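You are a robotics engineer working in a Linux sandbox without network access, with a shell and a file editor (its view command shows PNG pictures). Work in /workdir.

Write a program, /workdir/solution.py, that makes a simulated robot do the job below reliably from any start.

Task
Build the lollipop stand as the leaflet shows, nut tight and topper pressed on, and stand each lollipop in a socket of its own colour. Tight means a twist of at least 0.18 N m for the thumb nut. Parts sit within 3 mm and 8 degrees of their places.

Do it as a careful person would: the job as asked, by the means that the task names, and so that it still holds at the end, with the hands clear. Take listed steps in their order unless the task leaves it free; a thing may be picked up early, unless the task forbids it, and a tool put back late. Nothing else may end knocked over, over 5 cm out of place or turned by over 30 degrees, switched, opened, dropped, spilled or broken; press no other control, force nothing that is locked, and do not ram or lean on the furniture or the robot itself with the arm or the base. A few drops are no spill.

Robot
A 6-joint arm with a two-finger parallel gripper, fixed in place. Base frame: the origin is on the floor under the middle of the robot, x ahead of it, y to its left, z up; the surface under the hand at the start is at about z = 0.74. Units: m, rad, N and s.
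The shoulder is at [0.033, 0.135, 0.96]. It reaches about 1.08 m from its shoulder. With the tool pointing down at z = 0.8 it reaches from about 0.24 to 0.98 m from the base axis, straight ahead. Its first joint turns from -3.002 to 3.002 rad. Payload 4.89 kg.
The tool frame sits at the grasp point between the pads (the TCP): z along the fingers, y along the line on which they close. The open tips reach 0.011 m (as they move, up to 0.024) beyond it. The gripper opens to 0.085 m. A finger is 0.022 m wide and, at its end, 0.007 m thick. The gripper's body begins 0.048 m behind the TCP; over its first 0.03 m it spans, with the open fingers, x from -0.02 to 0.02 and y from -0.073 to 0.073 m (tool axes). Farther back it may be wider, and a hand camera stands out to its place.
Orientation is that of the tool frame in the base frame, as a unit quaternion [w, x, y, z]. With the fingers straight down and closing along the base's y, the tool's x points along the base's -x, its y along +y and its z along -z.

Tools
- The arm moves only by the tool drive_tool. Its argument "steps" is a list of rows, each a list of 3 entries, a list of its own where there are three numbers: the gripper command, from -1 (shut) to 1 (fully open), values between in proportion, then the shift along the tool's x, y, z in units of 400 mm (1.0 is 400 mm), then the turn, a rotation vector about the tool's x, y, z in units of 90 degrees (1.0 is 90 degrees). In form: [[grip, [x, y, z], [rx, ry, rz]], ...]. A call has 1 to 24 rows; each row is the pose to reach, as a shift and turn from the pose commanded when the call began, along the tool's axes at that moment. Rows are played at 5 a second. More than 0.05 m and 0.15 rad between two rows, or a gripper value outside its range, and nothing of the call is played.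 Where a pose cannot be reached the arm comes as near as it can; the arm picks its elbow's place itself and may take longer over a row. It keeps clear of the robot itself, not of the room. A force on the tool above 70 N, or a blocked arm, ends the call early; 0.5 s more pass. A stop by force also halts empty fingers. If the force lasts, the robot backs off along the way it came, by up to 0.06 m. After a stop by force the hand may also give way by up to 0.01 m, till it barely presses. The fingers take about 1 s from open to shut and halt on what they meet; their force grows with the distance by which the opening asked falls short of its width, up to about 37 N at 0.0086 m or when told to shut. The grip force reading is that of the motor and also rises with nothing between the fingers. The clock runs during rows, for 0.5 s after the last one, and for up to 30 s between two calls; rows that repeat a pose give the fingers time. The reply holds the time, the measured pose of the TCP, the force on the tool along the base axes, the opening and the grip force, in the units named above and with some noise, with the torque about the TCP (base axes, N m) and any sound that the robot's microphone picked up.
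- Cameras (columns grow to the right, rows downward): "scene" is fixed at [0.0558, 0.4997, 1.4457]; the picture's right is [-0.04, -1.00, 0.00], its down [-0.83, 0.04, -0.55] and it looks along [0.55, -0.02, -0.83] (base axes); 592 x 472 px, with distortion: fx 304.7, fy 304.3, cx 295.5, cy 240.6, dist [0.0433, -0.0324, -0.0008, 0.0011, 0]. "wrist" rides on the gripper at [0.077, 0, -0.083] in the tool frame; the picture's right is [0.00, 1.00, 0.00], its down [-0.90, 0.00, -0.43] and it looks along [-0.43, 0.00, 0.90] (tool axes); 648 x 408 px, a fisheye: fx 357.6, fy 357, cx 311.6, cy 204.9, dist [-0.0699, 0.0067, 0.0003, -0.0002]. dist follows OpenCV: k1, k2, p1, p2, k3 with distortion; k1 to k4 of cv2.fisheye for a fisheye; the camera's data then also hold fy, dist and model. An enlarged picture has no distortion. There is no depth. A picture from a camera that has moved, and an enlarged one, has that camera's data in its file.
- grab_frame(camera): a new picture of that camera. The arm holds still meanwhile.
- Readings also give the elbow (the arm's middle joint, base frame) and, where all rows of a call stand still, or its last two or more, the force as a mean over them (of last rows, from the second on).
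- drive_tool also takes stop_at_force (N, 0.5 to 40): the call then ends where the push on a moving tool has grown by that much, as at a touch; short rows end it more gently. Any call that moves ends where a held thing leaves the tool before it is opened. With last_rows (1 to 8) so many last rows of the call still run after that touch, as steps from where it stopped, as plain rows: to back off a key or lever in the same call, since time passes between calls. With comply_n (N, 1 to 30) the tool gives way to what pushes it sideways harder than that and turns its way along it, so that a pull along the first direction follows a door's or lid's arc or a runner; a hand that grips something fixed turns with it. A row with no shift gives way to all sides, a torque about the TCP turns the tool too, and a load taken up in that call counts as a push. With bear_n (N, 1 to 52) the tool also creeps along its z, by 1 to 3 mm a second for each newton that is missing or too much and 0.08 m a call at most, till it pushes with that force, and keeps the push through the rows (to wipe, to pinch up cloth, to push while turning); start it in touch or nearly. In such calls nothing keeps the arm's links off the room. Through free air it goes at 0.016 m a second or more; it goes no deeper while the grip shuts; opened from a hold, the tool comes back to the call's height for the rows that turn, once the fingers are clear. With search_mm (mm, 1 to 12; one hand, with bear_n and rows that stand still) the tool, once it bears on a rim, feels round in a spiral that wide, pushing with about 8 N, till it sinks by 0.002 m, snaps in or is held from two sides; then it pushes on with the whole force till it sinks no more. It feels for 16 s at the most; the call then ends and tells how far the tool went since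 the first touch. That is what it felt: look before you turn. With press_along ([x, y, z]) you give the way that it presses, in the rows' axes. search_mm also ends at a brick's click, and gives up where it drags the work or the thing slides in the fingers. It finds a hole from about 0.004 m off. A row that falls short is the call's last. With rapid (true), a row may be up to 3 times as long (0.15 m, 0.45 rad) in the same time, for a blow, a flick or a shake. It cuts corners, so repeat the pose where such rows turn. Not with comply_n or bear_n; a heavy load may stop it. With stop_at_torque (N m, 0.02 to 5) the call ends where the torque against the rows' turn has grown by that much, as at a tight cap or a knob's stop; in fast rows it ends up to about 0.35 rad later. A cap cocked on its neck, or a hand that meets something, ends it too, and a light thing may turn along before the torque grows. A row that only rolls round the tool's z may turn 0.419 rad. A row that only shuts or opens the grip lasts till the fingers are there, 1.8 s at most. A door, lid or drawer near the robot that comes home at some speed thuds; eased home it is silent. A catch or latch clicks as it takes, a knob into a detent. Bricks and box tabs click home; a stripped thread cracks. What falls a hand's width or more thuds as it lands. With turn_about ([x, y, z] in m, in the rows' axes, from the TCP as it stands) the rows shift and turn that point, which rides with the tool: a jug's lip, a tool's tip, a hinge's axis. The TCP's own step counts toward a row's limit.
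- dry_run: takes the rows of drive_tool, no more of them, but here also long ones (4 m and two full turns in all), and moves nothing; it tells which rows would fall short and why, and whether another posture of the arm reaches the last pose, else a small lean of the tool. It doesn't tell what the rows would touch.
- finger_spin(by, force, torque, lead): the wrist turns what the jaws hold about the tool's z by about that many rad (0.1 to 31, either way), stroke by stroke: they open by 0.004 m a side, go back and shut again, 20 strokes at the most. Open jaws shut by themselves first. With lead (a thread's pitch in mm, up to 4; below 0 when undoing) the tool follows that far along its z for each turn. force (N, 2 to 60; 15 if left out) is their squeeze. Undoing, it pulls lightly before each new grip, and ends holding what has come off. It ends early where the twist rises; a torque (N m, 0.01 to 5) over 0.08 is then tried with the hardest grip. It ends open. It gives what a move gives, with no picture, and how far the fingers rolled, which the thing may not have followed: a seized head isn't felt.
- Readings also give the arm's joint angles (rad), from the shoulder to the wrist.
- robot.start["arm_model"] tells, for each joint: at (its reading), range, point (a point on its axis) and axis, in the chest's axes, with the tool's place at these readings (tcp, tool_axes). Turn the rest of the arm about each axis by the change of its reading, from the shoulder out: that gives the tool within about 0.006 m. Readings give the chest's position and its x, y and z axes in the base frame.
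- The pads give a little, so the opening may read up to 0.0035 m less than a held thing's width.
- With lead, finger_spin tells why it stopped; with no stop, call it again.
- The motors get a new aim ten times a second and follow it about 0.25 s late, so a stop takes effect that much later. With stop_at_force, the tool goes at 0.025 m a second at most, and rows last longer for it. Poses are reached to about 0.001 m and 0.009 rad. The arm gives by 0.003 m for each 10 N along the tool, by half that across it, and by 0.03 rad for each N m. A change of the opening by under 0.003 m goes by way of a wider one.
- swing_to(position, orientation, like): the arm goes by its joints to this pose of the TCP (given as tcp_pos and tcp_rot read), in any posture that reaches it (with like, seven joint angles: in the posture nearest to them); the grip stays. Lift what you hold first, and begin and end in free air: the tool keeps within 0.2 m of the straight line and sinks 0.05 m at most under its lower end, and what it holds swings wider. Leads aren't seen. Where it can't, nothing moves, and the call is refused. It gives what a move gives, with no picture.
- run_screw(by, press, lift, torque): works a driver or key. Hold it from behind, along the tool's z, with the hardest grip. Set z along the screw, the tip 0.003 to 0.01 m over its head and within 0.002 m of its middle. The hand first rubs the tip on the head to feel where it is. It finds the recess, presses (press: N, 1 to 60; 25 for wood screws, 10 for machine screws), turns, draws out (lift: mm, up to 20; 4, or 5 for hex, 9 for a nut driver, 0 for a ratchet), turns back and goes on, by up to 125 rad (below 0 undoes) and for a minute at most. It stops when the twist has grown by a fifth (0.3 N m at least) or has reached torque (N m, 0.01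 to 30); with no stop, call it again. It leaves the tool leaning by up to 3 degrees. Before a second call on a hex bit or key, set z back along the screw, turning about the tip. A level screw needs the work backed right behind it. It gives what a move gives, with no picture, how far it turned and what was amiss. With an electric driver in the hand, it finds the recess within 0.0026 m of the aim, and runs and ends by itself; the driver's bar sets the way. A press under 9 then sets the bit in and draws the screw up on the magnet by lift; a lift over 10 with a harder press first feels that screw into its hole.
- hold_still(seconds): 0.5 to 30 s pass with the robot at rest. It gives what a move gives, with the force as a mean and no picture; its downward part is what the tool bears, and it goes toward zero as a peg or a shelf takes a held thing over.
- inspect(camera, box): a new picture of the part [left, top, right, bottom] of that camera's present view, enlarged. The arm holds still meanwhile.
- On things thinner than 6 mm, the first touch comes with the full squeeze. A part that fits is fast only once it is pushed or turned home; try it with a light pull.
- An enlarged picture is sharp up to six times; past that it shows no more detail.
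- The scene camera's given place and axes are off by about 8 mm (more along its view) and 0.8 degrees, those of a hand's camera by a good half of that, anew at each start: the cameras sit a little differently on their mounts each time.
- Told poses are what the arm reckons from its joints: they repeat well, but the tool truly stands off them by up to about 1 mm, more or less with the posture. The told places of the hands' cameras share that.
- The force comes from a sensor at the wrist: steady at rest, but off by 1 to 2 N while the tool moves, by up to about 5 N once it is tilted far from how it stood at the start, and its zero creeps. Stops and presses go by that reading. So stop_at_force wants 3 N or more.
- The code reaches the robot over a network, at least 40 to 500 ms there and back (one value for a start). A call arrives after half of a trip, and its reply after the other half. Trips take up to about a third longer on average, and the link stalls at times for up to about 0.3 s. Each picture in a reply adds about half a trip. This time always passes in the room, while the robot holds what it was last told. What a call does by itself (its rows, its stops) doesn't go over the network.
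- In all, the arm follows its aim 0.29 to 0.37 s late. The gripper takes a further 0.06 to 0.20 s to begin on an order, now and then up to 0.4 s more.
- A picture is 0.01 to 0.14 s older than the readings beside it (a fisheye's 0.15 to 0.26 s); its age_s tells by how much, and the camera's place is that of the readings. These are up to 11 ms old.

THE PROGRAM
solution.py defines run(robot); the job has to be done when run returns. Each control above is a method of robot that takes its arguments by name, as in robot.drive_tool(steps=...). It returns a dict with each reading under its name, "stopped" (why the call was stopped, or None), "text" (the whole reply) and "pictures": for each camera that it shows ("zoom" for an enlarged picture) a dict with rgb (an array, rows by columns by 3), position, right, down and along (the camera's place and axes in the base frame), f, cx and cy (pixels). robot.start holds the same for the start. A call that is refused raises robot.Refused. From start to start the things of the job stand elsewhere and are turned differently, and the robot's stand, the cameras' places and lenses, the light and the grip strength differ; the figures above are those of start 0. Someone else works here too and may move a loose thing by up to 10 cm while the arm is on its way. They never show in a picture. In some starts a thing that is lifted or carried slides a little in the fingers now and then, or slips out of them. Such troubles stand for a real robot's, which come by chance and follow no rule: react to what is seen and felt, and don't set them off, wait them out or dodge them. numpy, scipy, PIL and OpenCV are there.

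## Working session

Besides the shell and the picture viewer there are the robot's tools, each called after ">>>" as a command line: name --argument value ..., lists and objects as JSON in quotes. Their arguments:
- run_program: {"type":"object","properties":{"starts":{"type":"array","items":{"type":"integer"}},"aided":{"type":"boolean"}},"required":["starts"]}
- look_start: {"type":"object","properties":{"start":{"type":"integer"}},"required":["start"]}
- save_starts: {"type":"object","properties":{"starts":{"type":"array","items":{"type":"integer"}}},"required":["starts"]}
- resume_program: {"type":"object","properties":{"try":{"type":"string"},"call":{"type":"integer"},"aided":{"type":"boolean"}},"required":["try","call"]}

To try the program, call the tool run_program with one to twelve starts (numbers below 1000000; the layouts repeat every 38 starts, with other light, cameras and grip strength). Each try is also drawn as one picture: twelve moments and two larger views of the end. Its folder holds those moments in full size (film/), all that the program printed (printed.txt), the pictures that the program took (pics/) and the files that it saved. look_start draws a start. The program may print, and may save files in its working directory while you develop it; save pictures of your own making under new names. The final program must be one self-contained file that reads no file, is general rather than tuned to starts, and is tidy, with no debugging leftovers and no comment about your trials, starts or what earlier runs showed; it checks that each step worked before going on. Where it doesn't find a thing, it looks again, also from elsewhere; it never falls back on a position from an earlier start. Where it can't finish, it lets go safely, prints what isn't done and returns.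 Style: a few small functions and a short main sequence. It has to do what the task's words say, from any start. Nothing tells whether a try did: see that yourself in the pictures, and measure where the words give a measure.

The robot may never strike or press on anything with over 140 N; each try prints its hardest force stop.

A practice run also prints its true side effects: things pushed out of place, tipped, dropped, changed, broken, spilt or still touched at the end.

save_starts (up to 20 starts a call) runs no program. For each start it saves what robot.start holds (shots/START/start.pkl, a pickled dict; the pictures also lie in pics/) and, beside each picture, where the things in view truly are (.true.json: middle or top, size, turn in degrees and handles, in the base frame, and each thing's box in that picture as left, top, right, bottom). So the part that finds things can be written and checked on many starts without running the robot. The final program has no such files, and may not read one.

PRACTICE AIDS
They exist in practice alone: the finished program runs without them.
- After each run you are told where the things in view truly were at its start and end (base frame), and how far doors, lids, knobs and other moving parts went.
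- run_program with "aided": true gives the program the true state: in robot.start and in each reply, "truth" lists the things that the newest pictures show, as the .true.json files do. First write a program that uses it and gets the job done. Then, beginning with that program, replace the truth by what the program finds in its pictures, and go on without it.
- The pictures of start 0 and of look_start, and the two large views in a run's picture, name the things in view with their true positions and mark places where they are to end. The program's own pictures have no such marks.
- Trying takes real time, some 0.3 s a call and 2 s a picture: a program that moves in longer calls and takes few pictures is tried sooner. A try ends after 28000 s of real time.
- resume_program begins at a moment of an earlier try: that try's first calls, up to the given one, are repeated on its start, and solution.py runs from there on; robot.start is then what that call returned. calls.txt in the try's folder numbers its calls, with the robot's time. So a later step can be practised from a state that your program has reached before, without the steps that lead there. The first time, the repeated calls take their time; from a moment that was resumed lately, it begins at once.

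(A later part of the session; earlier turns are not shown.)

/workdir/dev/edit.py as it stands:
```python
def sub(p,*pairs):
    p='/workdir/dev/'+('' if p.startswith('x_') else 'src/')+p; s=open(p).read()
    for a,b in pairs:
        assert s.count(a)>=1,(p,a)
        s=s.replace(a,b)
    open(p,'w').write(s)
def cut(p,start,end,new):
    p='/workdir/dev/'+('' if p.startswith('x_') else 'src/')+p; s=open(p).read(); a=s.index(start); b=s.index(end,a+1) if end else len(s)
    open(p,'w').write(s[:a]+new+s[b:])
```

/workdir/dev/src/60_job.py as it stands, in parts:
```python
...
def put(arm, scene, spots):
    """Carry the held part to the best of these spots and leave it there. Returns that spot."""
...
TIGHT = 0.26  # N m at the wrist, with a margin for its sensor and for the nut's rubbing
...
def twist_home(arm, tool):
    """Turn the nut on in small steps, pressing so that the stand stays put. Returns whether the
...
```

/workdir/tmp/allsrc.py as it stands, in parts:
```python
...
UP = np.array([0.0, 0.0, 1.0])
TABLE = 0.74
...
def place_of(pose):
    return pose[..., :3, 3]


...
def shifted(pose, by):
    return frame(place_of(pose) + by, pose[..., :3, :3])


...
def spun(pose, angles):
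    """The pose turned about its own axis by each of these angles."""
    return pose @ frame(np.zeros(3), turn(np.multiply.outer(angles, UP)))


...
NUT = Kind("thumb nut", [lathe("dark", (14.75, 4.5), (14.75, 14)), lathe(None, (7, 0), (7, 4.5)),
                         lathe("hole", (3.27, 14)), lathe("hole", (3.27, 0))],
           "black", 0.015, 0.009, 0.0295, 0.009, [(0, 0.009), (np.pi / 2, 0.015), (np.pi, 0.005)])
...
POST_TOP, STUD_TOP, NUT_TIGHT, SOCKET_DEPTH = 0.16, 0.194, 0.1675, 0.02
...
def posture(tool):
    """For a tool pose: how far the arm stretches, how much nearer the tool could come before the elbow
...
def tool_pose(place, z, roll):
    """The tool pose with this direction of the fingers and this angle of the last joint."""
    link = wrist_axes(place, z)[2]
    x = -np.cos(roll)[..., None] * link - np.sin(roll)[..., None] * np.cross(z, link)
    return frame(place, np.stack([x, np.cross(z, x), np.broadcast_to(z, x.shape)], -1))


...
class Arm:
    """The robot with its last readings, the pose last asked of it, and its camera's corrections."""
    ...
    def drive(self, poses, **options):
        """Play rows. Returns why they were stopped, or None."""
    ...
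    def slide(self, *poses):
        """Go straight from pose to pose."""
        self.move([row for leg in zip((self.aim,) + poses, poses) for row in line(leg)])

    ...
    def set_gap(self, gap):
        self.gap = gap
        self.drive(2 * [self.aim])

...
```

```bash
cd /workdir; cat dev/src/60_job.py
```

```text
# ---------------------------------------------------------------- picking up and putting down

NUDGES = 0.0012 * np.array([(0, 0), (0, 0), (1, 0), (-1, 0), (0, 1), (0, -1), (2, 0), (-2, 0)])


def backed_off(tool, rise=0.0):
    return shifted(tool, rise * UP - BACK_OFF * axis_of(tool))


def approach(arm, scene, tool):
    if close_to(tool, arm.pose):
        arm.slide(tool)
    else:
        arm.travel(tool, scene.relief())


def measure_hold(arm):
    """See how the held part sits between the fingers. Returns the view without that part."""
    kind = arm.held.kind
    view = arm.look(NEAR if kind.is_lollipop else WIDE)
    seen = fit_held(Thing(kind, arm.pose @ arm.held.pose), arm.pose, view)
    if seen.score < 0.5:
        raise Trouble(f"the {kind.name} is not seen in the hand")
    arm.held = Thing(kind, inv(arm.pose) @ seen.pose, seen.score)
    return view.behind(solids_of([seen]))


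def grasp(arm, scene, thing, grip):
    """Feel the way down to a grip, shut the fingers and lift."""
    kind, nearly = grip.kind, shifted(grip.tool, -0.008 * axis_of(grip.tool))
    scene.failed_grips.append(grip.tool)
    rows = line([arm.aim, backed_off(grip.tool), nearly], 0.005) + line([nearly, grip.tool], 0.002)
    if arm.drive(rows, stop_at_force=5):
        if np.linalg.norm(place_of(arm.pose) - place_of(grip.tool)) > 0.004:
            raise Trouble(f"something is in the way of the fingers at the {kind.name}")
        arm.slide(shifted(arm.pose, 0.001 * UP))
    arm.set_gap(0)
    scene.loose.remove(thing)
    if not max(kind.width - 0.005, kind.width / 2) < arm.width < kind.width + 0.003:
        arm.set_gap(grip.gap)
        raise Trouble(f"the fingers did not close on the {kind.name}")
    scene.failed_grips.pop()
    arm.held = Thing(kind, inv(arm.pose) @ thing.pose)
    if kind.reversible and axis_of(arm.held.pose)[0] > 0.35:
        arm.held = arm.held.reversed
    arm.slide(within_reach(shifted(arm.aim, 0.07 * UP)))


def pick(arm, scene, thing, goals):
    """Take a thing up, after a close look at it. Returns the spots that it may go to."""
    for looks in range(4):
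        grip, spots = plan_pick(scene, thing, goals, arm.pose)
        if grip.cost == np.inf:
            raise Trouble(f"there is no way to grip the {thing.kind.name}")
        arm.gap, above = grip.gap, within_reach(backed_off(grip.tool, 0.045))
        settled = looks == 3 or looks > 0 and close_to(above, arm.pose)
        approach(arm, scene, above)
        if settled:
            break
        scene.confirm(thing, arm.look())
    grasp(arm, scene, thing, grip)
    measure_hold(arm)
    return spots


def standoff(arm, scene, spot, tool):
    """A pose near a spot from which the camera sees both the held part and where it is to go. Over a
    tier, it sees the end of a stick against the socket's colour."""
    if spot.host in (None, scene.rack):
        return shifted(tool, (spot.depth + 0.03) * UP)
    if spot.host is not scene.foot:
        sight = apply(tool, EYE)[0] - place_of(spot.pose)
        return shifted(tool, (spot.depth - 0.006) * UP + 0.02 * sight / sight[2])
    aside = unit(-tool[:3, 0] * [1, 1, 0]) * (0.015 if arm.held.kind.keyed else arm.held.kind.radius + 0.015)
    return within_reach(made_safe(shifted(tool, (spot.depth + 0.02) * UP + aside), scene.relief(), arm.points))


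def lower(arm, spot, tool):
    """Feel the way down to a tool pose, slowly where the part may meet an edge. Returns whether the
    part is so far on its way that it can only end on its seat."""
    kind, edges = arm.held.kind, np.array([spot.depth, spot.depth + POST_TOP - STUD_TOP, 0])
    heights = [spot.depth + 0.005]
    while heights[-1] > -0.001:
        heights.append(max(heights[-1] - (0.0015 if abs(edges - heights[-1]).min() < 0.008 else 0.005), -0.001))
    rows = [shifted(tool, height * UP) for height in heights]
    arm.slide(shifted(tool, (arm.aim[2, 3] - tool[2, 3]) * UP), rows[0])
    arm.sounds = ""
    arm.drive(rows, stop_at_force=4 if kind.is_lollipop else 8)
    short = arm.pose[2, 3] - tool[2, 3]
    if kind.is_lollipop and spot.host:
        return short < spot.depth / 2 and (spot.host.kind is RACK or runs_into_socket(arm, spot))
    last_edge = edges[1] if edges[1] > 0.001 else edges[0]
    return short < max(0.004, last_edge - 0.015) or "snap" in arm.sounds


def runs_into_socket(arm, spot):
    """Whether the held lollipop's pale stick is seen to cover a coloured socket's mouth, but not its wall."""
    view, mouth = arm.look(NEAR), along(spot.pose, spot.depth)
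    away = unit((mouth - place_of(view.camera)) * [1, 1, 0])
    middles = mouth + [0.003 * away, -0.0072 * away - 0.002 * UP]
    rgb = sample(view.rgb, view.project(middles + np.linspace(-0.004, 0.004, 17)[:, None, None] * np.cross(UP, away)))
    saturation = cv2.blur(1 - rgb.min(-1) / (rgb.max(-1) + 1), (1, 3))
    at_mouth, at_wall = saturation.min(0) / saturation[:, 1].max()
    return at_mouth < 0.6 and at_wall > 0.5


def press_home(arm):
    """Press the topper down, harder until it has been heard to snap on."""
    for force in (12, 20, 28):
        arm.drive(line([arm.aim, shifted(arm.aim, -0.012 * UP)], 0.001), stop_at_force=force)
        if "snap" in arm.sounds:
            return
    raise Trouble("the topper does not snap on")


def let_go(arm, gap):
    """Open the fingers and back away; a part that could roll off first comes to rest between them."""
    held, arm.held = arm.held, None
    if tilt_of(arm.pose @ held.pose) > 0.5:
        arm.set_gap(min(gap, held.kind.width + 0.006))
        arm.call("hold_still", seconds=2)
    arm.set_gap(gap)
    arm.slide(backed_off(arm.aim), within_reach(backed_off(arm.aim, 0.04)))


def put(arm, scene, spots):
    """Carry the held part to the best of these spots and leave it there. Returns that spot."""
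    kind, seen, nudges = arm.held.kind, None, list(NUDGES)
    for _ in range(2 * len(NUDGES)):
        grip, spot = plan_put(scene, kind, arm.held.pose, spots, arm.pose)
        if grip.cost == np.inf or not nudges:
            break
        near = standoff(arm, scene, spot, grip.tool)
        if spot is seen and close_to(near, arm.pose, 0.005):
            nudge = unit(grip.tool[:3, :2].T * [1, 1, 0]).T @ nudges.pop(0)
            if lower(arm, spot, shifted(grip.tool, nudge)):
                if kind is TOPPER and spot.host:
                    press_home(arm)
                let_go(arm, grip.gap)
                return spot
            arm.slide(shifted(arm.aim, (near[2, 3] - arm.aim[2, 3]) * UP), near)
            spot.onward += 0 if spot.host else HALT_COST
        approach(arm, scene, near)
        view, seen = measure_hold(arm), spot
        if spot.host:
            scene.fit_host(spot.host, view)
    raise Trouble(f"the {kind.name} does not go into its place")


def move_part(arm, scene, thing, goals):
    """Pick a thing up, put it on a goal or a halt, and see that it stays. Returns whether it was a goal."""
    kind, spot = thing.kind, put(arm, scene, pick(arm, scene, thing, goals))
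    view, thing = arm.look(), Thing(kind, spot.pose)
    if spot not in goals:
        scene.loose.append(thing)
        scene.confirm(thing, view)
    elif scene.shows(thing, [view]):
        scene.stand.append(thing)
    else:
        raise Trouble(f"the {kind.name} did not stay where it was put")
    return spot in goals


def withdraw(arm, scene):
    """Get the hand away from whatever it was at, and set down on the bare table what it holds."""
    arm.slide(within_reach(shifted(arm.aim, 0.05 * UP) if arm.held else backed_off(arm.aim, 0.03)))
    if arm.held:
        kind = arm.held.kind
        halts = [spot for spot in scene.halts(kind, Relief(solids_of(scene.things()))) if not spot.host]
        if not halts:
            raise Trouble(f"there is no room to set the {kind.name} down")
        grip = plan_put(scene, kind, arm.held.pose, halts, arm.pose)[0]
        place = place_of(halts[0].pose) * [1, 1, 0] + (TABLE + tip_reach(kind.width) + 0.002) * UP
        tool = grip.tool if grip.cost < np.inf else tool_pose(place, -UP, np.float64(0))
        arm.travel(shifted(tool, 0.09 * UP), ALOFT)
        arm.drive(line([arm.aim, tool], 0.002), stop_at_force=4)
        scene.loose.append(Thing(LOLLIPOPS.get(kind.colour, kind), arm.pose @ arm.held.pose))
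        let_go(arm, kind.width + 0.018)


def review(arm, scene):
    """Look at the stand from all sides and bring the scene up to date. Returns the views."""
    views, arm.gap = [], 0
    for pose in foot_poses(place_of(scene.foot.pose)):
        arm.travel(pose, ALOFT)
        views.append(arm.look())
    scene.find_stand(views)
    if len(scene.tiers) < 2 and (foot := find_post(arm, scene.foot.pose)).score > SURE:
        scene.foot.pose = foot.pose
    scene.stand = [thing for thing in scene.stand if not thing.kind.is_lollipop or scene.shows(thing, views)]
    for view in views:
        scene.observe(view)
    return views


def take_stock(arm, scene):
    """Withdraw and review, again if that meets with trouble itself."""
    for _ in range(3):
        try:
            withdraw(arm, scene)
            return review(arm, scene)
        except Trouble as trouble:
            failure = trouble
    raise failure


# ---------------------------------------------------------------- the job

TRIES = 12
TIGHT = 0.26  # N m at the wrist, with a margin for its sensor and for the nut's rubbing


def seek(arm, scene, kind):
    """The loose parts of a kind. If none is known, or sightings have misled, look all over the table."""
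    misled = any(doubt.kind is kind for doubt in scene.doubts)
    for turned, enough in ((0.1, misled * SURE), (-0.5, 0), (0.5, 0)):
        for pose in survey_poses(place_of(scene.foot.pose), turned):
            if not any(thing.score > enough for thing in scene.loose_parts(kind)):
                arm.gap = 0
                arm.travel(pose, ALOFT)
                scene.observe(arm.look())
    if not scene.loose_parts(kind):
        raise DeadEnd(f"the {kind.name} is not in sight")
    return scene.loose_parts(kind)


def route_cost(arm, scene, thing, goals, without=()):
    scene = copy(scene)
    scene.loose = [other for other in scene.loose if other not in without]
    return plan_pick(scene, thing, goals, arm.pose)[0].cost


def next_move(arm, scene, kind, goals):
    """The thing to move next and its goals: a part of this kind, or else a neighbour that blocks it."""
    things = seek(arm, scene, kind)
    costs = [route_cost(arm, scene, thing, goals) for thing in things]
    if min(costs) < np.inf:
        return things[np.argmin(costs)], goals
    for thing in things:
        near = sorted((other for other in scene.loose if other is not thing and apart(other.middle, thing.middle) < 0.15),
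                      key=lambda other: apart(other.middle, thing.middle))
        for blockers in [[other] for other in near] + [near]:
            if route_cost(arm, scene, thing, goals, blockers) < np.inf:
                for other in blockers:
                    if route_cost(arm, scene, other, []) < np.inf:
                        return other, []
    arm.gap = 0
    arm.travel(lookout(things[0].middle, 1.06), ALOFT)
    scene.confirm(things[0], arm.look())
    raise DeadEnd(f"there is no way to grip the {kind.name}")


def bring(arm, scene, kind, goals):
    """Take a part of this kind to one of the goals, through halts and troubles as they come."""
    failure, tries = None, 0
    while tries < TRIES:
        try:
            if failure:
                views = take_stock(arm, scene)
                for thing in (Thing(kind, goal.pose) for goal in goals):
                    if scene.missing(kind) > 0 and scene.shows(thing, views):
                        scene.stand.append(thing)
                        return
            if move_part(arm, scene, *next_move(arm, scene, kind, goals)):
                return
            failure, tries = None, tries + 1
        except Trouble as trouble:
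            failure, tries = trouble, tries + trouble.tries
    raise Trouble(failure or f"the {kind.name} was set down too often")


def is_trapped(scene, thing):
    """Whether the stand, as it grows, would make a loose thing hard or impossible to grip."""
    fixtures = [scene.rack, scene.leaflet, scene.foot]
    now, later = (pick_options(thing, solids_of(fixtures + more)).cost.min() for more in ([], scene.stand_before(thing.kind)))
    return later > now + 5


def make_room(arm, scene):
    """Move away what lies close by the foot or behind it, while it can still be reached."""
    for _ in range(TRIES):
        trapped = [thing for thing in scene.loose if is_trapped(scene, thing) and route_cost(arm, scene, thing, []) < np.inf]
        if not trapped:
            return
        try:
            move_part(arm, scene, trapped[0], [])
        except Trouble:
            take_stock(arm, scene)


def spin_nut(arm, scene, tool):
    """Spin the nut down its thread until it begins to bear."""
    arm.gap = NUT.width + 0.016
    arm.travel(shifted(tool, 0.04 * UP), scene.relief())
    arm.drive(line([arm.aim, tool], 0.003), stop_at_force=5)
    for _ in range(4):
        if arm.call("finger_spin", by=31, force=15, torque=0.12, lead=1.0)["stopped"]:
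            break
    arm.aim = arm.pose


def twist_home(arm, tool):
    """Turn the nut on in small steps, pressing so that the stand stays put. Returns whether the
    wrist came to bear the twist that makes it tight."""
    arm.slide(tool, spun(tool, -2.0))
    idle, borne = arm.torque, 0
    arm.set_gap(0)
    arm.drive(2 * [shifted(arm.aim, -0.002 * UP)])
    for _ in range(80):
        if borne < 2:
            arm.drive(2 * [spun(arm.aim, 0.05)])
            borne += arm.torque - idle > TIGHT
    arm.set_gap(NUT.width + 0.016)
    arm.aim = arm.pose
    arm.slide(shifted(arm.aim, 0.06 * UP))
    return borne == 2


def tighten(arm, scene):
    """Make the nut tight, and see that it has come all the way down."""
    nut = scene.stand[-1]
    for _ in range(3):
        tool = tool_pose(along(scene.foot.pose, NUT_TIGHT + 0.028), -UP, np.float64(0))
        spin_nut(arm, scene, shifted(tool, 0.003 * UP))
        tight = twist_home(arm, tool)
        views = take_stock(arm, scene)
        guesses = [shifted(scene.foot.pose, height * UP) for height in (NUT_TIGHT, STACK[NUT])]
        nut.pose = best_fit(NUT.shape, guesses, views, (0.0005, 0.0005, 0.003, 1e-6, 1e-6, 1e-6), 0.004)[0]
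        if tight and nut.pose[2, 3] - guesses[0][2, 3] < 0.0025:
            return
    raise Trouble("the thumb nut does not get tight")


def build_stand(arm, scene):
    for kind, height in STACK.items():
        if kind is LARGE_TIER:
            make_room(arm, scene)
        bring(arm, scene, kind, [Spot(frame(height * UP), scene.foot, STUD_TOP - height)])
        if kind is NUT:
            tighten(arm, scene)


def fill_tier(arm, scene, tier):
    """Stand lollipops in a tier, the easiest first."""
    given_up = set()
    while free := {kind: goals for kind, goals in free_sockets(scene.stand, [tier]).items() if kind not in given_up}:
        kind = min(free, key=lambda kind: min([route_cost(arm, scene, thing, free[kind])
                                               for thing in scene.loose_parts(kind)], default=np.inf))
        try:
            bring(arm, scene, kind, free[kind])
        except Trouble:
            given_up.add(kind)
            take_stock(arm, scene)


def stand_lollipops(arm, scene):
    """Fill the lower tier, then the upper one, and see that every socket has its lollipop."""
    for _ in range(2):
        for tier in scene.tiers:
            fill_tier(arm, scene, tier)
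        take_stock(arm, scene)
        if not free_sockets(scene.stand, scene.tiers):
            return
    raise Trouble("not every socket has its lollipop")


def give_up(arm, scene, trouble):
    """Let go safely and say what is not done."""
    placed = [thing.kind for thing in scene.stand] if scene else []
    print(f"Not done: {trouble}. Still to place:", ", ".join(kind.name for kind in LOOSE if placed.count(kind) < kind.count))
    try:
        withdraw(arm, scene)
    except Trouble as another:
        print(f"The hand is not clear: {another}")


def run(robot):
    arm, scene = Arm(robot), None
    try:
        scene = survey(arm)
        build_stand(arm, scene)
        stand_lollipops(arm, scene)
    except Trouble as trouble:
        give_up(arm, scene, trouble)
```

```bash
cd /workdir; cat dev/x_debug.py dev/dbg.py dev/edit.py dev/sum.sh dev/lg.sh dev/build.sh dev/t_nogrip.py dev/t_why.py dev/t_conf.py; cat dev/x_probe.py
```

```text
# ================================================================ development only
import pickle as _pickle, time as _time, os as _os, traceback as _tb
_log = open("log.txt", "w", buffering=1)
_state = dict(n=0, calls=0, clock=0, arm=None, scene=None, im=None, view=None)
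np.set_printoptions(precision=1, suppress=True, linewidth=200)


def _say(*a):
    print(f"[{_state['calls']:4d} {_state['clock']:6.1f}]", *a, file=_log)


def _wrap(owner, name):
    def deco(new):
        old = owner[name] if isinstance(owner, dict) else getattr(owner, name)
        def both(*a, **k):
            return new(old, *a, **k)
        if isinstance(owner, dict):
            owner[name] = both
        else:
            setattr(owner, name, both)
    return deco


def _mm(v):
    return np.asarray(v) * 1000


def _lean(hold):
    a = -axis_of(hold)
    return np.degrees([np.arctan2(a[0], a[2]), np.arcsin(a[1])])


@_wrap(Arm, "call")
def _(old, self, control, **k):
    _state["arm"] = self
    _state["calls"] += 1
    if _state["clock"] > 2300:
        raise SystemError("out of time")
    r = old(self, control, **k)
    _state["clock"] = r.get("clock", _state["clock"])
    _state["truth"] = r.get("truth")
    _state.setdefault("twists", []).append(r.get("wrist_torque", [0, 0, 0])[2])
    if "out of reach" in r.get("text", ""):
        _say("  ?? SHORT", r["text"].partition("out of reach")[2].partition("\n")[0])
    if _state["calls"] == 1:
        _say(list(r))
    heard = [l for l in r.get("text", "").split("\n") if "heard" in l]
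    if r.get("stopped") or heard or control == "finger_spin":
        _say("   ", control, "STOP" if r.get("stopped") else "", (r.get("stopped") or "").split(": the force on the tool changed")[0], heard or "", "F", r.get("contact_force"), "z", r.get("tcp_pos")[2], "w", r.get("width"), r["text"].split("\n")[0][:150] if control == "finger_spin" else "")
    return r


@_wrap(Arm, "snap")
def _(old, self, *a):
    shot = old(self, *a), self.pose, self.width
    _state["n"] += 1
    _os.makedirs("shots", exist_ok=True)
    scene = _state["scene"]
    pack = lambda things: [(t.kind.name, t.pose.copy()) for t in things]
    pic = dict(shot[0], rgb=cv2.imencode(".png", shot[0]["rgb"])[1])
    _pickle.dump(dict(pic=pic, tool=shot[1], width=shot[2], fix=self.fix, balance=self.balance, truth=_state["truth"],
                      held=pack([self.held] if self.held else []), calls=_state["calls"],
                      scene=scene and dict(fixtures=pack(scene.things()[:4]), stand=pack(scene.stand), loose=pack(scene.loose), bare=scene.bare, failed=list(scene.failed_grips))),
                 open(f"shots/{_state['n']:03d}.pkl", "wb"))
    return shot[0]


@_wrap(Scene, "__init__")
def _(old, self, *a):
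    old(self, *a)
    _state["scene"] = self
    _say("scene: foot", _mm(place_of(self.foot.pose)), "yaw", np.degrees(bearing(self.foot.pose[:3, 0])).round(1), round(self.foot.score, 2),
         "fixtures", [round(t.score, 2) for t in self.things()[:3]], "loose", len(self.loose),
         [(t.kind.name, round(t.score, 2)) for t in self.loose if t.score < 0.75], "fix", _mm(place_of(_state["arm"].fix)), np.degrees(rotvec_of(_state["arm"].fix[:3, :3])))


@_wrap(Scene, "confirm")
def _(old, self, thing, view):
    before, known = thing.pose, list(self.loose)
    seen = refit(thing, [self.unhidden(view, thing)], 0.008)
    _say(f"  #{_state['n']} confirm", thing.kind.name, f"s {seen.score:.2f} moved", _mm(seen.middle - thing.middle), f"tilt {np.degrees(tilt_of(seen.pose)):.0f}")
    old(self, thing, view)
    if np.linalg.norm(seen.middle - thing.middle) > 0.003 or abs(tilt_of(seen.pose) - tilt_of(thing.pose)) > 0.2:
        _say("  ?? RESEEN", thing.kind.name, _mm(thing.middle - seen.middle), f"tilt {np.degrees(tilt_of(thing.pose)):.0f}")


@_wrap(Scene, "observe")
def _(old, self, view):
    known = list(self.loose)
    old(self, view)
    gone, new = [t for t in known if t not in self.loose], [t for t in self.loose if t not in known]
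    if gone or new:
        _say(f"  #{_state['n']} observe: gone", [(t.kind.name, _mm(t.middle).round()) for t in gone], "new", [(t.kind.name, _mm(t.middle).round(), round(t.score, 2)) for t in new])


@_wrap(Scene, "fit_host")
def _(old, self, host, view):
    before, _state["fits"] = host.pose, []
    try:
        old(self, host, view)
    finally:
        _say(f"       host {host.kind.name}", _mm(place_of(host.pose) - place_of(before)), "turn", np.degrees(rotvec_of(host.pose[:3, :3] @ before[:3, :3].T)), "s", _state["fits"])


@_wrap(globals(), "fit")
def _(old, *a):
    r = old(*a)
    _state.setdefault("fits", []).append(round(float(r[1]), 2))
    return r


@_wrap(globals(), "measure_hold")
def _(old, arm):
    before, _state["fits"] = arm.held, []
    try:
        return old(arm)
    finally:
        h, k = arm.held, arm.held.kind
        _say(f"  #{_state['n']} hold s", _state["fits"], "grip", _mm(along(h.pose, k.grip)), "lean", _lean(h.pose), "tip moved", _mm(place_of(h.pose) - place_of(before.pose)), f"w {arm.width * 1000:.1f}")
        if np.linalg.norm(place_of(h.pose) - place_of(before.pose)) > 0.004:
            _say("  ?? HOLD CHANGED", k.name, _mm(place_of(h.pose) - place_of(before.pose)), f"#{_state['n']}")


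@_wrap(globals(), "grasp")
def _(old, arm, scene, thing, grip):
    _say("   grasp", "BY STICK" * (grip.kind is not thing.kind), f"cost {grip.cost:.1f} gap {grip.gap * 1000:.0f} lean", _lean(inv(grip.tool) @ thing.pose).round(), f"tool tilt {180 - np.degrees(tilt_of(grip.tool)):.0f}")
    return old(arm, scene, thing, grip)


@_wrap(globals(), "pick")
def _(old, arm, scene, thing, goals):
    _say("PICK", thing.kind.name, _mm(thing.middle).round(), f"tilt {np.degrees(tilt_of(thing.pose)):.0f}", "goals", len(goals))
    return old(arm, scene, thing, goals)


@_wrap(globals(), "lower")
def _(old, arm, spot, tool):
    r = old(arm, spot, tool)
    _say("   lower on" if r else "  ?? MISSED", spot.host.kind.name if spot.host else "table", f"short {(arm.pose[2, 3] - tool[2, 3]) * 1000:.1f} raised {((tool @ arm.held.pose)[2, 3] - spot.pose[2, 3]) * 1000:.1f}", "side", _mm(place_of(arm.pose) - place_of(tool))[:2], arm.held.kind.name)
    return r


@_wrap(Scene, "shows")
def _(old, self, thing, views):
    _state["fits"] = []
    r = old(self, thing, views)
    if len(views) == 1 or _state["fits"][-1] < 0.7:
        _say(f"  #{_state['n']} shows", thing.kind.name, r, _state["fits"])
    return r


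@_wrap(globals(), "runs_into_socket")
def _(old, arm, spot):
    r = old(arm, spot)
    _say(f"  #{_state['n']}", "in socket" if r else "?? NOT IN SOCKET", spot.host.kind.name)
    return r


@_wrap(globals(), "twist_home")
def _(old, *a):
    _state["twists"] = []
    r = old(*a)
    _say("   twist", r, _state["twists"])
    return r


@_wrap(Scene, "find_stand")
def _(old, self, views):
    _state["fits"], before = [], [(t, t.pose) for t in self.stand if t.kind.keyed]
    try:
        old(self, views)
    finally:
        _say(f"  #{_state['n']} find_stand", _state["fits"][:4], [(_mm(place_of(t.pose) - place_of(p)), np.degrees(rotvec_of(t.pose[:3, :3] @ p[:3, :3].T))[2].round(1).item()) for t, p in before])


@_wrap(globals(), "find_post")
def _(old, arm, disc):
    r = old(arm, disc)
    _say(f"  #{_state['n']} post s {r.score:.2f}", _mm(place_of(r.pose) - place_of(disc)), "turned", ((np.degrees(bearing(r.pose[:3, 0]) - bearing(disc[:3, 0])) + 90) % 180 - 90).round(1))
    return r


@_wrap(globals(), "tighten")
def _(old, arm, scene):
    old(arm, scene)
    _say("   nut at", _mm(place_of(scene.stand[-1].pose) - place_of(scene.foot.pose)), _state["fits"][-2:])


@_wrap(globals(), "move_part")
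def _(old, arm, scene, thing, goals):
    r = old(arm, scene, thing, goals)
    _say(f"  #{_state['n']} left", thing.kind.name, "at goal" if r else "at halt")
    return r


def _trouble(self, *a):
    Exception.__init__(self, *a)
    _say("!! TROUBLE", *a)


Trouble.__init__ = _trouble


@_wrap(globals(), "run")
def _(old, robot):
    t = _time.time()
    try:
        old(robot)
    except Exception:
        _say(_tb.format_exc())
        print("CRASH")
    _say(f"END real {_time.time() - t:.0f}s cpu {_time.process_time():.0f}s pictures {_state['n']} MB {__import__('resource').getrusage(0).ru_maxrss >> 10}")
from devlib import *
exec(load_src('60'))
np.set_printoptions(precision=1,suppress=True,linewidth=200)
KINDS={k.name:k for k in LOOSE+[FOOT,RACK,TRAY,LEAFLET,WALL]}
def un(l): return [Thing(KINDS[n],p) for n,p in l]
class FakeArm(Arm):
    def __init__(s,d):
        s.pose=s.aim=d['tool']; s.width=d['width']; s.fix=d['fix']; s.balance=d['balance']; s.held=(un(d['held']) or [None])[0]
def load(run,n,later=None):
    d=pickle.load(open(glob.glob(f'/workdir/runs/{run}/shots/{n:03d}.pkl')[0],'rb'))
    d['pic']['rgb']=cv2.imdecode(d['pic']['rgb'],1)
    e=d if later is None else pickle.load(open(glob.glob(f'/workdir/runs/{run}/shots/{later:03d}.pkl')[0],'rb'))
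    if later: d.update(fix=e['fix'],balance=e['balance'])
    arm=FakeArm(d); sc=None
    if e['scene']:
        sc=Scene.__new__(Scene); sc.rack,sc.tray,sc.leaflet,sc.wall=un(e['scene']['fixtures']); sc.stand=un(e['scene']['stand']); sc.foot=sc.stand[0]; sc.loose=un(e['scene']['loose']); sc.bare=e['scene']['bare']; sc.doubts=[]; sc.failed_grips=[]
    if arm.balance is None: arm.balance=white_balance([d['pic']])
    return arm,sc,View(d['pic'],arm.balance,arm.fix).behind(hand_solids(d['tool'],d['width']))
def draw(v,things,reach=0.002,im=None):
    if im is None:
        im=np.clip(v.rgb*(110/v.level),0,255).astype('u1')[:,:,::-1].copy()
        cv2.drawContours(im,cv2.findContours(v.blind,cv2.RETR_LIST,cv2.CHAIN_APPROX_NONE)[0],-1,(255,255,0),1)
    for t in things:
        if t.kind is WALL: continue
        e=match_edges(v,t.pose,t.kind.shape,reach); p=v.project(apply(t.pose,e.points)); m=abs(misses(e,t.pose))
        for q,c,x in zip(p,e.clear,m): cv2.circle(im,tuple((q*8).round().astype(int)),8,(0,255,0) if c and x<1.2 else (0,255,255) if c else (0,0,255),-1,cv2.LINE_AA,3)
    return im
def show(run,ns,cols=3,w=648,later=None):
    ims=[]
    for n in ns:
        arm,sc,v=load(run,n,later); th=(sc.things() if sc else [])+([Thing(arm.held.kind,arm.pose@arm.held.pose)] if arm.held else [])
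        im=draw(v,th); cv2.putText(im,str(n),(5,25),0,.8,(0,0,255),2); ims.append(im)
    sheet(ims,'/workdir/tmp/a.png',cols,w)
if __name__=='__main__':
    ns=list(map(int,sys.argv[2:])); show(sys.argv[1],ns,3,648 if len(ns)<=3 else 540)
def sub(p,*pairs):
    p='/workdir/dev/'+('' if p.startswith('x_') else 'src/')+p; s=open(p).read()
    for a,b in pairs:
        assert s.count(a)>=1,(p,a)
        s=s.replace(a,b)
    open(p,'w').write(s)
def cut(p,start,end,new):
    p='/workdir/dev/'+('' if p.startswith('x_') else 'src/')+p; s=open(p).read(); a=s.index(start); b=s.index(end,a+1) if end else len(s)
    open(p,'w').write(s[:a]+new+s[b:])
#!/bin/bash
for d in /workdir/runs/$1_*; do echo "== $(basename $d) $(grep END $d/log.txt | cut -c1-70)"; grep -E '!!|\?\?|Error' $d/log.txt | sed -e 's/ lollipop/-l/g' -e 's/  */ /g' -e 's/\[ /[/g' -e 's/\.[0-9]\] /] /' -e 's/ raised.*\]//' -e 's/TROUBLE the //' | cut -c1-100 | head -${2:-14}; grep -E 'twist (True|False)' $d/log.txt | sed -e 's/.*twist/ twist/' -e 's/0\.//g' -e 's/,//g' | awk '{printf " %s %s n=%d ...", $1,$2,NF-2; for(i=NF-9;i<=NF;i++) printf " %s",$i; print ""}'; done
#!/bin/bash
# lg.sh RUN 'from pattern' [n]
sed -n "/$2/,\$p" /workdir/runs/$1/log.txt | sed -e 's/drive_tool STOP stopped in row \([0-9]*\): the force on the tool changed.*got/STOP row \1/' -e 's/ lollipop/-l/g' -e 's/array//g' -e 's/  */ /g' -e 's/\[ /[/g' -e 's/\.[0-9]\] /] /' | cut -c1-170 | head -${3:-60}
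#!/bin/bash
# usage: build.sh [extra files appended]  -> /workdir/solution.py
cd /workdir; cat dev/src/*.py "$@" > solution.py; python3 -m py_compile solution.py && wc -l solution.py
from t_surv import *
run,n,kind=sys.argv[1],int(sys.argv[2]),KINDS[sys.argv[3]]
arm,sc,v=load(run,n)
for t in sc.loose_parts(kind):
    print(t.middle*1e3,'tilt',np.degrees(tilt_of(t.pose)).round(),'r',apart(t.middle,SHOULDER).round(3),'axis vs radial',np.degrees(bearing(axis_of(t.pose))-bearing(t.middle-SHOULDER)).round())
    ob=solids_of(sc.things(but=t)); free=pick_options(t,[]).cost; print('all',pick_options(t,ob).cost.min(),'none',free.min(),'per hold',free.min((0,2)))
    for o in sc.things(but=t):
        c=pick_options(t,solids_of([o])).cost.min()
        if c>free.min()+.5: print('  blocked by',o.kind.name,c)
    goals=[Spot(frame(STACK[kind]*UP),sc.foot,STUD_TOP-STACK[kind])] if kind in STACK else free_sockets(sc.stand,sc.tiers).get(kind,[])
    g,spots=plan_pick(sc,t,goals,arm.pose); print('route',g.cost,g.kind.width,[round(float(s.onward),1) for s in spots])
from t_surv import *
run,kind=sys.argv[1],KINDS[sys.argv[2]]; near=np.array(list(map(float,sys.argv[3].split(','))))
for n in map(int,sys.argv[4:]):
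    arm,sc,v=load(run,n,max(n,13)); v=v.behind(solids_of(sc.stand+[sc.leaflet]))
    for tilt,height in kind.rests:
        spots=round_patches(v,kind,TABLE+height)
        for k,spot in enumerate(spots):
            if apart(spot,[*near,0])<0.05:
                poses=resting_poses(kind,spot,tilt); m=colour_match(v,poses,kind.shape); t=refit(Thing(kind,poses[m.argmax()]),[v],0.005+kind.radius/10)
                print(n,f'tilt {tilt:.1f} rank {k}/{len(spots)}',(spot*1e3).round(),f'match {m.max():.2f} shows {v.shows(spot)} ->',(t.middle*1e3).round(),f'tilt {np.degrees(tilt_of(t.pose)):.0f} s {t.score:.2f}')
from t_surv import *
ims=[]
for a in sys.argv[1:]:
    run,n,kind=a.split(':'); arm,sc,v=load(run,int(n)); ts=sorted(sc.loose_parts(KINDS[kind]),key=lambda t:v.depth(t.middle)); t=ts[0]; c=sc.unhidden(v,t)
    seen=refit(t,[c],0.008); print(a,round(seen.score,2),(seen.middle-t.middle)*1e3,v.project(t.middle),[(round(s.score,2),(s.middle*1e3).round()) for s in sightings(c,t.kind)])
    im=draw(c,[seen]); cv2.putText(im,a[4:],(5,25),0,.8,(0,0,255),2); ims.append(im)
sheet(ims,'/workdir/tmp/a.png',3,648 if len(ims)<=3 else 600)

import pickle as _p, os as _os
def run(robot):
    arm = Arm(robot)
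    shots = []
    old = arm.snap
    def snap(*a):
        s = old(*a); shots.append(s); return s
    arm.snap = snap
    scene = survey(arm)
    for h, roll in ((1.03, 0.0), (1.0, 1.0)):
        arm.travel(lookout(along(scene.foot.pose, POST_TOP), h, roll, angle=0), ALOFT if h > 1.02 else scene.relief())
        arm.snap([250, 0, 374, 100])
    _os.makedirs("shots", exist_ok=True)
    pack = lambda things: [(t.kind.name, t.pose.copy()) for t in things]
    for n, shot in enumerate(shots):
        pic = dict(shot[0], rgb=cv2.imencode(".png", shot[0]["rgb"])[1])
        _p.dump(dict(pic=pic, tool=shot[1], width=shot[2], fix=arm.fix, balance=arm.balance, truth=None, held=[], calls=0,
                      scene=dict(fixtures=pack(scene.things()[:4]), stand=pack(scene.stand), loose=pack(scene.loose), bare=scene.bare, failed=[], scores=[t.score for t in scene.loose])),
                 open(f"shots/{n + 1:03d}.pkl", "wb"))
    print(len(shots), len(scene.loose))
```

```bash
cd /workdir; ls runs/027_start3; grep -h -E 'twist (True|False)' runs/027_*/log.txt | sed -e 's/.*twist/ twist/' -e 's/0\.//g' -e 's/,//g'; sed -n '150,160p' runs/027_start3/calls.txt | cut -c1-200; sed -n '118,126p' runs/027_start7/calls.txt | cut -c1-200; for s in 3 4 7 12 33; do grep -A8 -E 'twist (True|False)' runs/027_start$s/log.txt | grep -E 'find_stand|nut at' | cut -c1-200; done
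```

```text
calls.txt
film
film.png
log.txt
pics
printed.txt
shots
solution.py
 twist True [03 -01 02 08 07 08 09 07 07 12 14 1 09 1 1 11 11 11 12 12 14 14 15 14 14 16 14 16 16 16 16 16 19 18 18 19 19 19 18 19 18 21 23 22 22 2 23 22 25 24 23 22 25 25 27 26 27 33 3 01 0]
 twist True [0 -01 01 03 07 05 06 06 07 08 09 09 1 09 08 1 09 1 11 1 14 14 13 13 12 15 15 15 13 16 14 15 15 17 16 14 17 17 15 22 19 19 22 18 19 2 24 24 22 26 28 0 0]
 twist True [03 04 04 12 12 11 12 11 12 11 1 11 13 15 14 14 2 18 18 17 16 2 16 18 2 2 19 2 2 2 21 18 21 22 19 24 23 22 22 23 22 22 2 24 23 26 27 24 28 29 26 29 26 32 28 29 3 05 03]
 twist True [03 02 02 01 11 09 1 08 1 11 1 11 12 11 12 11 1 11 14 16 14 17 14 17 16 18 15 16 17 18 17 18 19 19 18 2 2 19 19 22 22 21 22 22 21 22 21 17 19 06 16 22 24 24 23 24 25 26 3 28 33 02 0]
 twist True [02 -01 0 04 08 06 06 03 07 07 08 08 05 1 12 09 07 1 1 12 12 12 13 13 11 12 14 12 14 14 13 14 18 15 14 09 15 15 15 15 15 19 19 2 17 18 17 21 19 19 21 21 19 23 21 27 24 24 27 24 26 26 35 46 -02 -01]
 twist True [-01 -03 -03 06 07 06 07 01 08 08 07 06 08 06 07 08 09 16 12 14 13 13 16 13 13 17 14 16 16 15 17 17 18 17 15 17 17 17 17 26 22 22 2 25 26 -02 -02]
150 330.3 s drive_tool
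151 330.5 s inspect
152 332.6 s drive_tool
153 336.1 s drive_tool
154 403.9 s finger_spin
155 469.9 s finger_spin
156 506.5 s finger_spin
157 511.1 s drive_tool
158 512.7 s drive_tool
159 513.9 s drive_tool
160 515.1 s drive_tool
118 260.6 s inspect
119 262.8 s drive_tool
120 266.3 s drive_tool
121 331.1 s finger_spin
122 393.9 s finger_spin
123 431.4 s finger_spin
124 435.9 s drive_tool
125 437.6 s drive_tool
126 438.7 s drive_tool
[ 227  604.1]   #51 find_stand [0.47, 0.71, 0.94, 0.77] [(array([-1.9, -0.1, -0.2]), -8.8), (array([-2.9, -0.8, -0.6]), -8.5), (array([-2.9, -0.5, -0.6]), -10.4)]
[ 227  604.1]    nut at [ -0.2   0.  166.7] [0.7, 0.63]
[ 241  637.8]   #57 find_stand [0.87, 0.94, 0.79] [(array([ 0.1,  0. , -0.2]), -0.0), (array([ 0. ,  0.1, -0.2]), -0.1), (array([ 0.1,  0.1, -0.2]), 0.0)]
[ 216  536.6]   #46 find_stand [0.42, 0.68, 0.95, 0.81] [(array([0.2, 2.8, 0. ]), -14.2), (array([ 0. ,  3.7, -0.1]), -14.0), (array([ 0.4,  3.2, -0.3]), -16.4)]
[ 216  536.6]    nut at [  0.1   0.  167.1] [0.75, 0.76]
[ 181  509.0]   #42 find_stand [0.69, 0.94, 0.79] [(array([ 1.4,  0.1, -0. ]), -4.3), (array([ 0.6,  0.2, -0.3]), -4.3), (array([ 0.5, -0.6, -0.6]), -7.0)]
[ 181  509.0]    nut at [ -0.4   0.4 166.2] [0.77, 0.74]
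[ 241  622.2]   #60 find_stand [0.66, 0.92, 0.82] [(array([ 0.4,  0.3, -0.2]), -4.7), (array([-0.6, -0.5, -0.3]), -4.9), (array([-0.3, -0.3, -0.5]), -8.2)]
[ 241  622.2]    nut at [ -0.1   0.2 167.2] [0.75, 0.73]
[ 225  594.9]   #48 find_stand [0.68, 0.94, 0.81] [(array([-0.1, -0. , -0.1]), -3.9), (array([ 0.1, -0.3, -0. ]), -3.8), (array([ 0.6, -0. , -0.3]), -6.2)]
[ 225  594.9]    nut at [ -0.1  -0.1 166.8] [0.8, 0.78]
```

```bash
cd /workdir; cat > dev/x_probe.py <<'EOF'

def run(robot):
    arm = Arm(robot)
    arm.gap = NUT.width + 0.016
    tool = tool_pose(place_of(arm.pose) * [1, 1, 0] + (TABLE + NUT_TIGHT + 0.029) * UP, -UP, np.float64(0))
    log = open("log.txt", "w", buffering=1)
    last = {}
    old = arm.call
    def call(*a, **k):
        last["r"] = old(*a, **k)
        return last["r"]
    arm.call = call
    def note(tag):
        r = last["r"]
        print(tag, f"T {r['wrist_torque'][2]:.2f} F {r['contact_force']} z {r['tcp_pos'][2]:.4f} w {r['width']:.4f} roll {posture(arm.pose).roll:.3f}", arm.sounds, file=log)
    arm.slide(tool, spun(tool, -2.0)); note("idle")
    idle = arm.torque
    arm.set_gap(0); note("shut")
    arm.drive(2 * [shifted(arm.aim, -0.005 * UP)]); note("pressed")
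    for n in range(85):
        arm.drive(2 * [spun(arm.aim, 0.05)]); note(n)
        if arm.torque - idle > 0.47:
            break
    arm.set_gap(NUT.width + 0.016); note("open")
    arm.aim = arm.pose
    arm.slide(shifted(arm.aim, 0.0 * UP))
    arm.set_gap(0); note("shut")
    arm.drive(2 * [shifted(arm.aim, -0.005 * UP)]); note("pressed")
    for n in range(14):
        arm.drive(2 * [spun(arm.aim, -0.03)]); note(-n)
    arm.set_gap(NUT.width + 0.016); note("open")
    arm.aim = arm.pose
    arm.slide(shifted(arm.aim, 0.06 * UP))
EOF
dev/build.sh dev/x_probe.py
```

```text
1757 solution.py
```

>>> resume_program --try "027_start3" --call 156

```text
start 3: the program ran to its end; ended at 604 s after 76 calls; force stops 0; side effects: none; picture: runs/028_start3/film.png
truly, at the start (base frame, m): stand foot middle [0.564, 0.511, 0.837], turned -48.0 degrees; large tier middle [0.364, 0.625, 0.755], turned -83.0 degrees; small tier middle [0.607, 0.695, 0.755], turned 156.0 degrees; short sleeve middle [0.171, 0.703, 0.751], turned 168.0 degrees; long sleeve middle [0.489, 0.897, 0.753], turned 78.0 degrees; collar middle [0.137, 0.652, 0.744], turned -143.0 degrees; lollipop middle [0.798, 0.465, 0.748], turned -172.0 degrees; lollipop middle [0.567, 0.326, 0.748], turned -137.0 degrees; lollipop middle [0.548, 0.193, 0.748], turned 52.0 degrees; lollipop middle [0.827, 0.33, 0.756], turned -119.0 degrees; lollipop middle [0.716, 0.605, 0.748], turned 0.0 degrees; lollipop middle [0.726, 0.154, 0.748], turned 90.0 degrees; lollipop middle [0.926, 0.241, 0.748], turned 109.0 degrees; lollipop middle [0.641, 0.416, 0.748], turned 109.0 degrees; lollipop middle [0.634, 0.247, 0.748], turned 160.0 degrees; lollipop middle [0.869, 0.419, 0.748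], turned 31.0 degrees
truly, at the end (base frame, m): stand foot middle [0.565, 0.511, 0.837], turned -48.0 degrees; large tier middle [0.565, 0.511, 0.795], turned -46.0 degrees; small tier middle [0.565, 0.511, 0.884], turned 135.0 degrees; long sleeve middle [0.564, 0.511, 0.84], turned 89.0 degrees; collar middle [0.565, 0.511, 0.903], turned 173.0 degrees; lollipop middle [0.798, 0.465, 0.748], turned -172.0 degrees; lollipop middle [0.567, 0.326, 0.748], turned -137.0 degrees; lollipop middle [0.548, 0.193, 0.748], turned 52.0 degrees; lollipop middle [0.827, 0.33, 0.756], turned -119.0 degrees; lollipop middle [0.716, 0.605, 0.748], turned 0.0 degrees; lollipop middle [0.726, 0.154, 0.748], turned 90.0 degrees; lollipop middle [0.926, 0.241, 0.748], turned 109.0 degrees; lollipop middle [0.641, 0.416, 0.748], turned 109.0 degrees; lollipop middle [0.634, 0.247, 0.748], turned 160.0 degrees; lollipop middle [0.869, 0.419, 0.748], turned 31.0 degrees; thumb nut middle [0.565, 0.511, 0.914], turned 65.0 degrees
```

```bash
cd /workdir; cat runs/028_start3/log.txt | awk 'NR<=6 || NR%4==0 || NR>50' | cut -c1-90
```

```text
idle T 0.03 F [0.6, -0.1, 0.3] z 0.9365 w 0.0448 roll -2.008 
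shut T 0.03 F [0.9, -0.2, 0.5] z 0.9366 w 0.0295 roll -2.007 
pressed T 0.07 F [-0.7, -1.2, 10.6] z 0.9366 w 0.0295 roll -2.009 
0 T 0.09 F [-0.4, -1.0, 9.7] z 0.9366 w 0.0295 roll -1.957 
1 T 0.11 F [-1.2, -2.0, 10.1] z 0.9366 w 0.0295 roll -1.905 
2 T 0.11 F [-1.0, -1.2, 10.7] z 0.9366 w 0.0295 roll -1.854 
4 T 0.10 F [-0.7, -1.6, 9.7] z 0.9366 w 0.0295 roll -1.756 
8 T 0.09 F [-0.9, -1.3, 10.1] z 0.9366 w 0.0295 roll -1.557 
12 T 0.12 F [0.1, -1.2, 9.3] z 0.9366 w 0.0295 roll -1.360 
16 T 0.18 F [-1.0, -1.5, 10.1] z 0.9364 w 0.0295 roll -1.160 
20 T 0.17 F [-0.3, -2.1, 10.4] z 0.9364 w 0.0293 roll -0.966 
24 T 0.19 F [-1.0, -1.7, 10.6] z 0.9363 w 0.0293 roll -0.763 
28 T 0.21 F [-1.7, -1.3, 9.9] z 0.9363 w 0.0293 roll -0.565 
32 T 0.23 F [-0.3, -1.3, 10.1] z 0.9363 w 0.0293 roll -0.367 
36 T 0.25 F [-1.1, -1.7, 10.3] z 0.9363 w 0.0293 roll -0.165 
40 T 0.23 F [-1.6, -1.2, 10.0] z 0.9363 w 0.0293 roll 0.032 
44 T 0.22 F [-1.5, -2.7, 10.3] z 0.9362 w 0.0293 roll 0.232 
47 T 0.31 F [-1.4, -2.3, 10.3] z 0.9362 w 0.0293 roll 0.386 
48 T 0.32 F [-1.3, -1.4, 10.0] z 0.9362 w 0.0293 roll 0.432 
49 T 0.34 F [-0.7, -1.6, 10.5] z 0.9362 w 0.0293 roll 0.482 
50 T 0.38 F [-1.5, -1.8, 10.4] z 0.9362 w 0.0293 roll 0.530 
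51 T 0.30 F [-1.5, -1.7, 10.5] z 0.9361 w 0.0293 roll 0.581 
52 T 0.54 F [-0.7, -2.2, 10.3] z 0.9361 w 0.0295 roll 0.626 
open T 0.04 F [0.2, -0.4, 0.4] z 0.9361 w 0.0456 roll 0.624 
shut T 0.11 F [1.3, 0.3, 0.7] z 0.9362 w 0.0295 roll 0.624 
pressed T 0.40 F [-2.7, -2.9, 20.1] z 0.9361 w 0.0295 roll 0.629 
0 T 0.14 F [-2.5, -2.9, 18.1] z 0.9355 w 0.0293 roll 0.610 
-1 T 0.00 F [-1.7, -1.9, 17.1] z 0.9352 w 0.0293 roll 0.584 
-2 T 0.00 F [-3.2, -2.3, 17.9] z 0.9350 w 0.0293 roll 0.559 
-3 T -0.03 F [-2.1, -1.1, 17.3] z 0.9347 w 0.0288 roll 0.525 
-4 T -0.03 F [-2.0, -2.1, 16.2] z 0.9346 w 0.0288 roll 0.503 
-5 T -0.03 F [-2.5, -2.1, 15.7] z 0.9344 w 0.0293 roll 0.461 
-6 T -0.03 F [-2.7, -1.4, 15.7] z 0.9344 w 0.0293 roll 0.439 
-7 T -0.03 F [-1.7, -2.4, 16.2] z 0.9343 w 0.0293 roll 0.404 
-8 T -0.07 F [-2.4, -1.9, 16.5] z 0.9343 w 0.0293 roll 0.373 
-9 T -0.04 F [-2.7, -2.4, 16.2] z 0.9342 w 0.0293 roll 0.350 
-10 T -0.04 F [-1.8, -2.1, 16.0] z 0.9341 w 0.0293 roll 0.315 
-11 T -0.05 F [-2.3, -2.7, 16.5] z 0.9341 w 0.0293 roll 0.285 
-12 T -0.06 F [-2.5, -2.4, 16.4] z 0.9340 w 0.0293 roll 0.257 
-13 T -0.04 F [-2.4, -1.7, 16.8] z 0.9340 w 0.0293 roll 0.226 
open T 0.05 F [0.8, -0.1, 0.5] z 0.9340 w 0.0452 roll 0.226 
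```

```bash
cd /workdir
cd dev; python3 - <<'EOF'
from edit import *
cut('60_job.py','def twist_home','def tighten','''def twist_home(arm, tool):
    """Turn the nut on in small steps until it seats hard, pressing so that the stand stays put.
    Returns whether the wrist came to bear the twist that makes it tight."""
    arm.slide(tool, spun(tool, -2.0))
    idle, twists = arm.torque, np.zeros(1)
    arm.set_gap(0)
    while posture(arm.aim).roll < 2.6 and twists.max() < SEATED and sum(twists > TIGHT) < 18:
        arm.drive(2 * [spun(arm.aim, 0.02 if twists.max() > TIGHT else 0.05)], bear_n=11)
        twists = np.append(twists, arm.torque - idle)
    arm.set_gap(NUT.width + 0.016)
    arm.aim = arm.pose
    arm.slide(shifted(arm.aim, 0.06 * UP))
    return twists.max() >= SEATED or sum(twists > TIGHT) > 3


''')
sub('60_job.py',('TIGHT = 0.26  # N m at the wrist, with a margin for its sensor and for the nut\'s rubbing','TIGHT, SEATED = 0.27, 0.44  # N m at the wrist: enough, with a margin for the sensor; and all that is needed if the nut rubs'))
EOF
cat > x_probe.py <<'EOF'

def run(robot):
    arm = Arm(robot)
    arm.gap = NUT.width + 0.016
    tool = tool_pose(place_of(arm.pose) * [1, 1, 0] + (TABLE + NUT_TIGHT + 0.029) * UP, -UP, np.float64(0))
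    log = open("log.txt", "w", buffering=1)
    old = arm.call
    def call(*a, **k):
        r = old(*a, **k)
        print(f"t {r['clock']:.1f} T {r['wrist_torque'][2]:.2f} F {r['contact_force']} z {r['tcp_pos'][2]:.4f} w {r['width']:.4f} roll {posture(arm.pose).roll:.3f}", r["stopped"], arm.sounds, file=log)
        return r
    arm.call = call
    print(twist_home(arm, tool))
EOF
cd ..; dev/build.sh dev/x_probe.py
```

```text
1735 solution.py
```

>>> resume_program --try "027_start3" --call 156

```text
start 3: the program ran to its end; ended at 590 s after 65 calls; force stops 0; side effects: none; picture: runs/029_start3/film.png
truly, at the start (base frame, m): stand foot middle [0.564, 0.511, 0.837], turned -48.0 degrees; large tier middle [0.364, 0.625, 0.755], turned -83.0 degrees; small tier middle [0.607, 0.695, 0.755], turned 156.0 degrees; short sleeve middle [0.171, 0.703, 0.751], turned 168.0 degrees; long sleeve middle [0.489, 0.897, 0.753], turned 78.0 degrees; collar middle [0.137, 0.652, 0.744], turned -143.0 degrees; lollipop middle [0.798, 0.465, 0.748], turned -172.0 degrees; lollipop middle [0.567, 0.326, 0.748], turned -137.0 degrees; lollipop middle [0.548, 0.193, 0.748], turned 52.0 degrees; lollipop middle [0.827, 0.33, 0.756], turned -119.0 degrees; lollipop middle [0.716, 0.605, 0.748], turned 0.0 degrees; lollipop middle [0.726, 0.154, 0.748], turned 90.0 degrees; lollipop middle [0.926, 0.241, 0.748], turned 109.0 degrees; lollipop middle [0.641, 0.416, 0.748], turned 109.0 degrees; lollipop middle [0.634, 0.247, 0.748], turned 160.0 degrees; lollipop middle [0.869, 0.419, 0.748], turned 31.0 degrees
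truly, at the end (base frame, m): stand foot middle [0.565, 0.511, 0.837], turned -48.0 degrees; large tier middle [0.565, 0.511, 0.795], turned -52.0 degrees; small tier middle [0.565, 0.511, 0.884], turned 126.0 degrees; long sleeve middle [0.564, 0.511, 0.84], turned 81.0 degrees; collar middle [0.565, 0.511, 0.903], turned 160.0 degrees; lollipop middle [0.798, 0.465, 0.748], turned -172.0 degrees; lollipop middle [0.567, 0.326, 0.748], turned -137.0 degrees; lollipop middle [0.548, 0.193, 0.748], turned 52.0 degrees; lollipop middle [0.827, 0.33, 0.756], turned -119.0 degrees; lollipop middle [0.716, 0.605, 0.748], turned 0.0 degrees; lollipop middle [0.726, 0.154, 0.748], turned 90.0 degrees; lollipop middle [0.926, 0.241, 0.748], turned 109.0 degrees; lollipop middle [0.641, 0.416, 0.748], turned 109.0 degrees; lollipop middle [0.634, 0.247, 0.748], turned 160.0 degrees; lollipop middle [0.869, 0.419, 0.748], turned 31.0 degrees; thumb nut middle [0.565, 0.511, 0.914], turned 49.0 degrees
True
```

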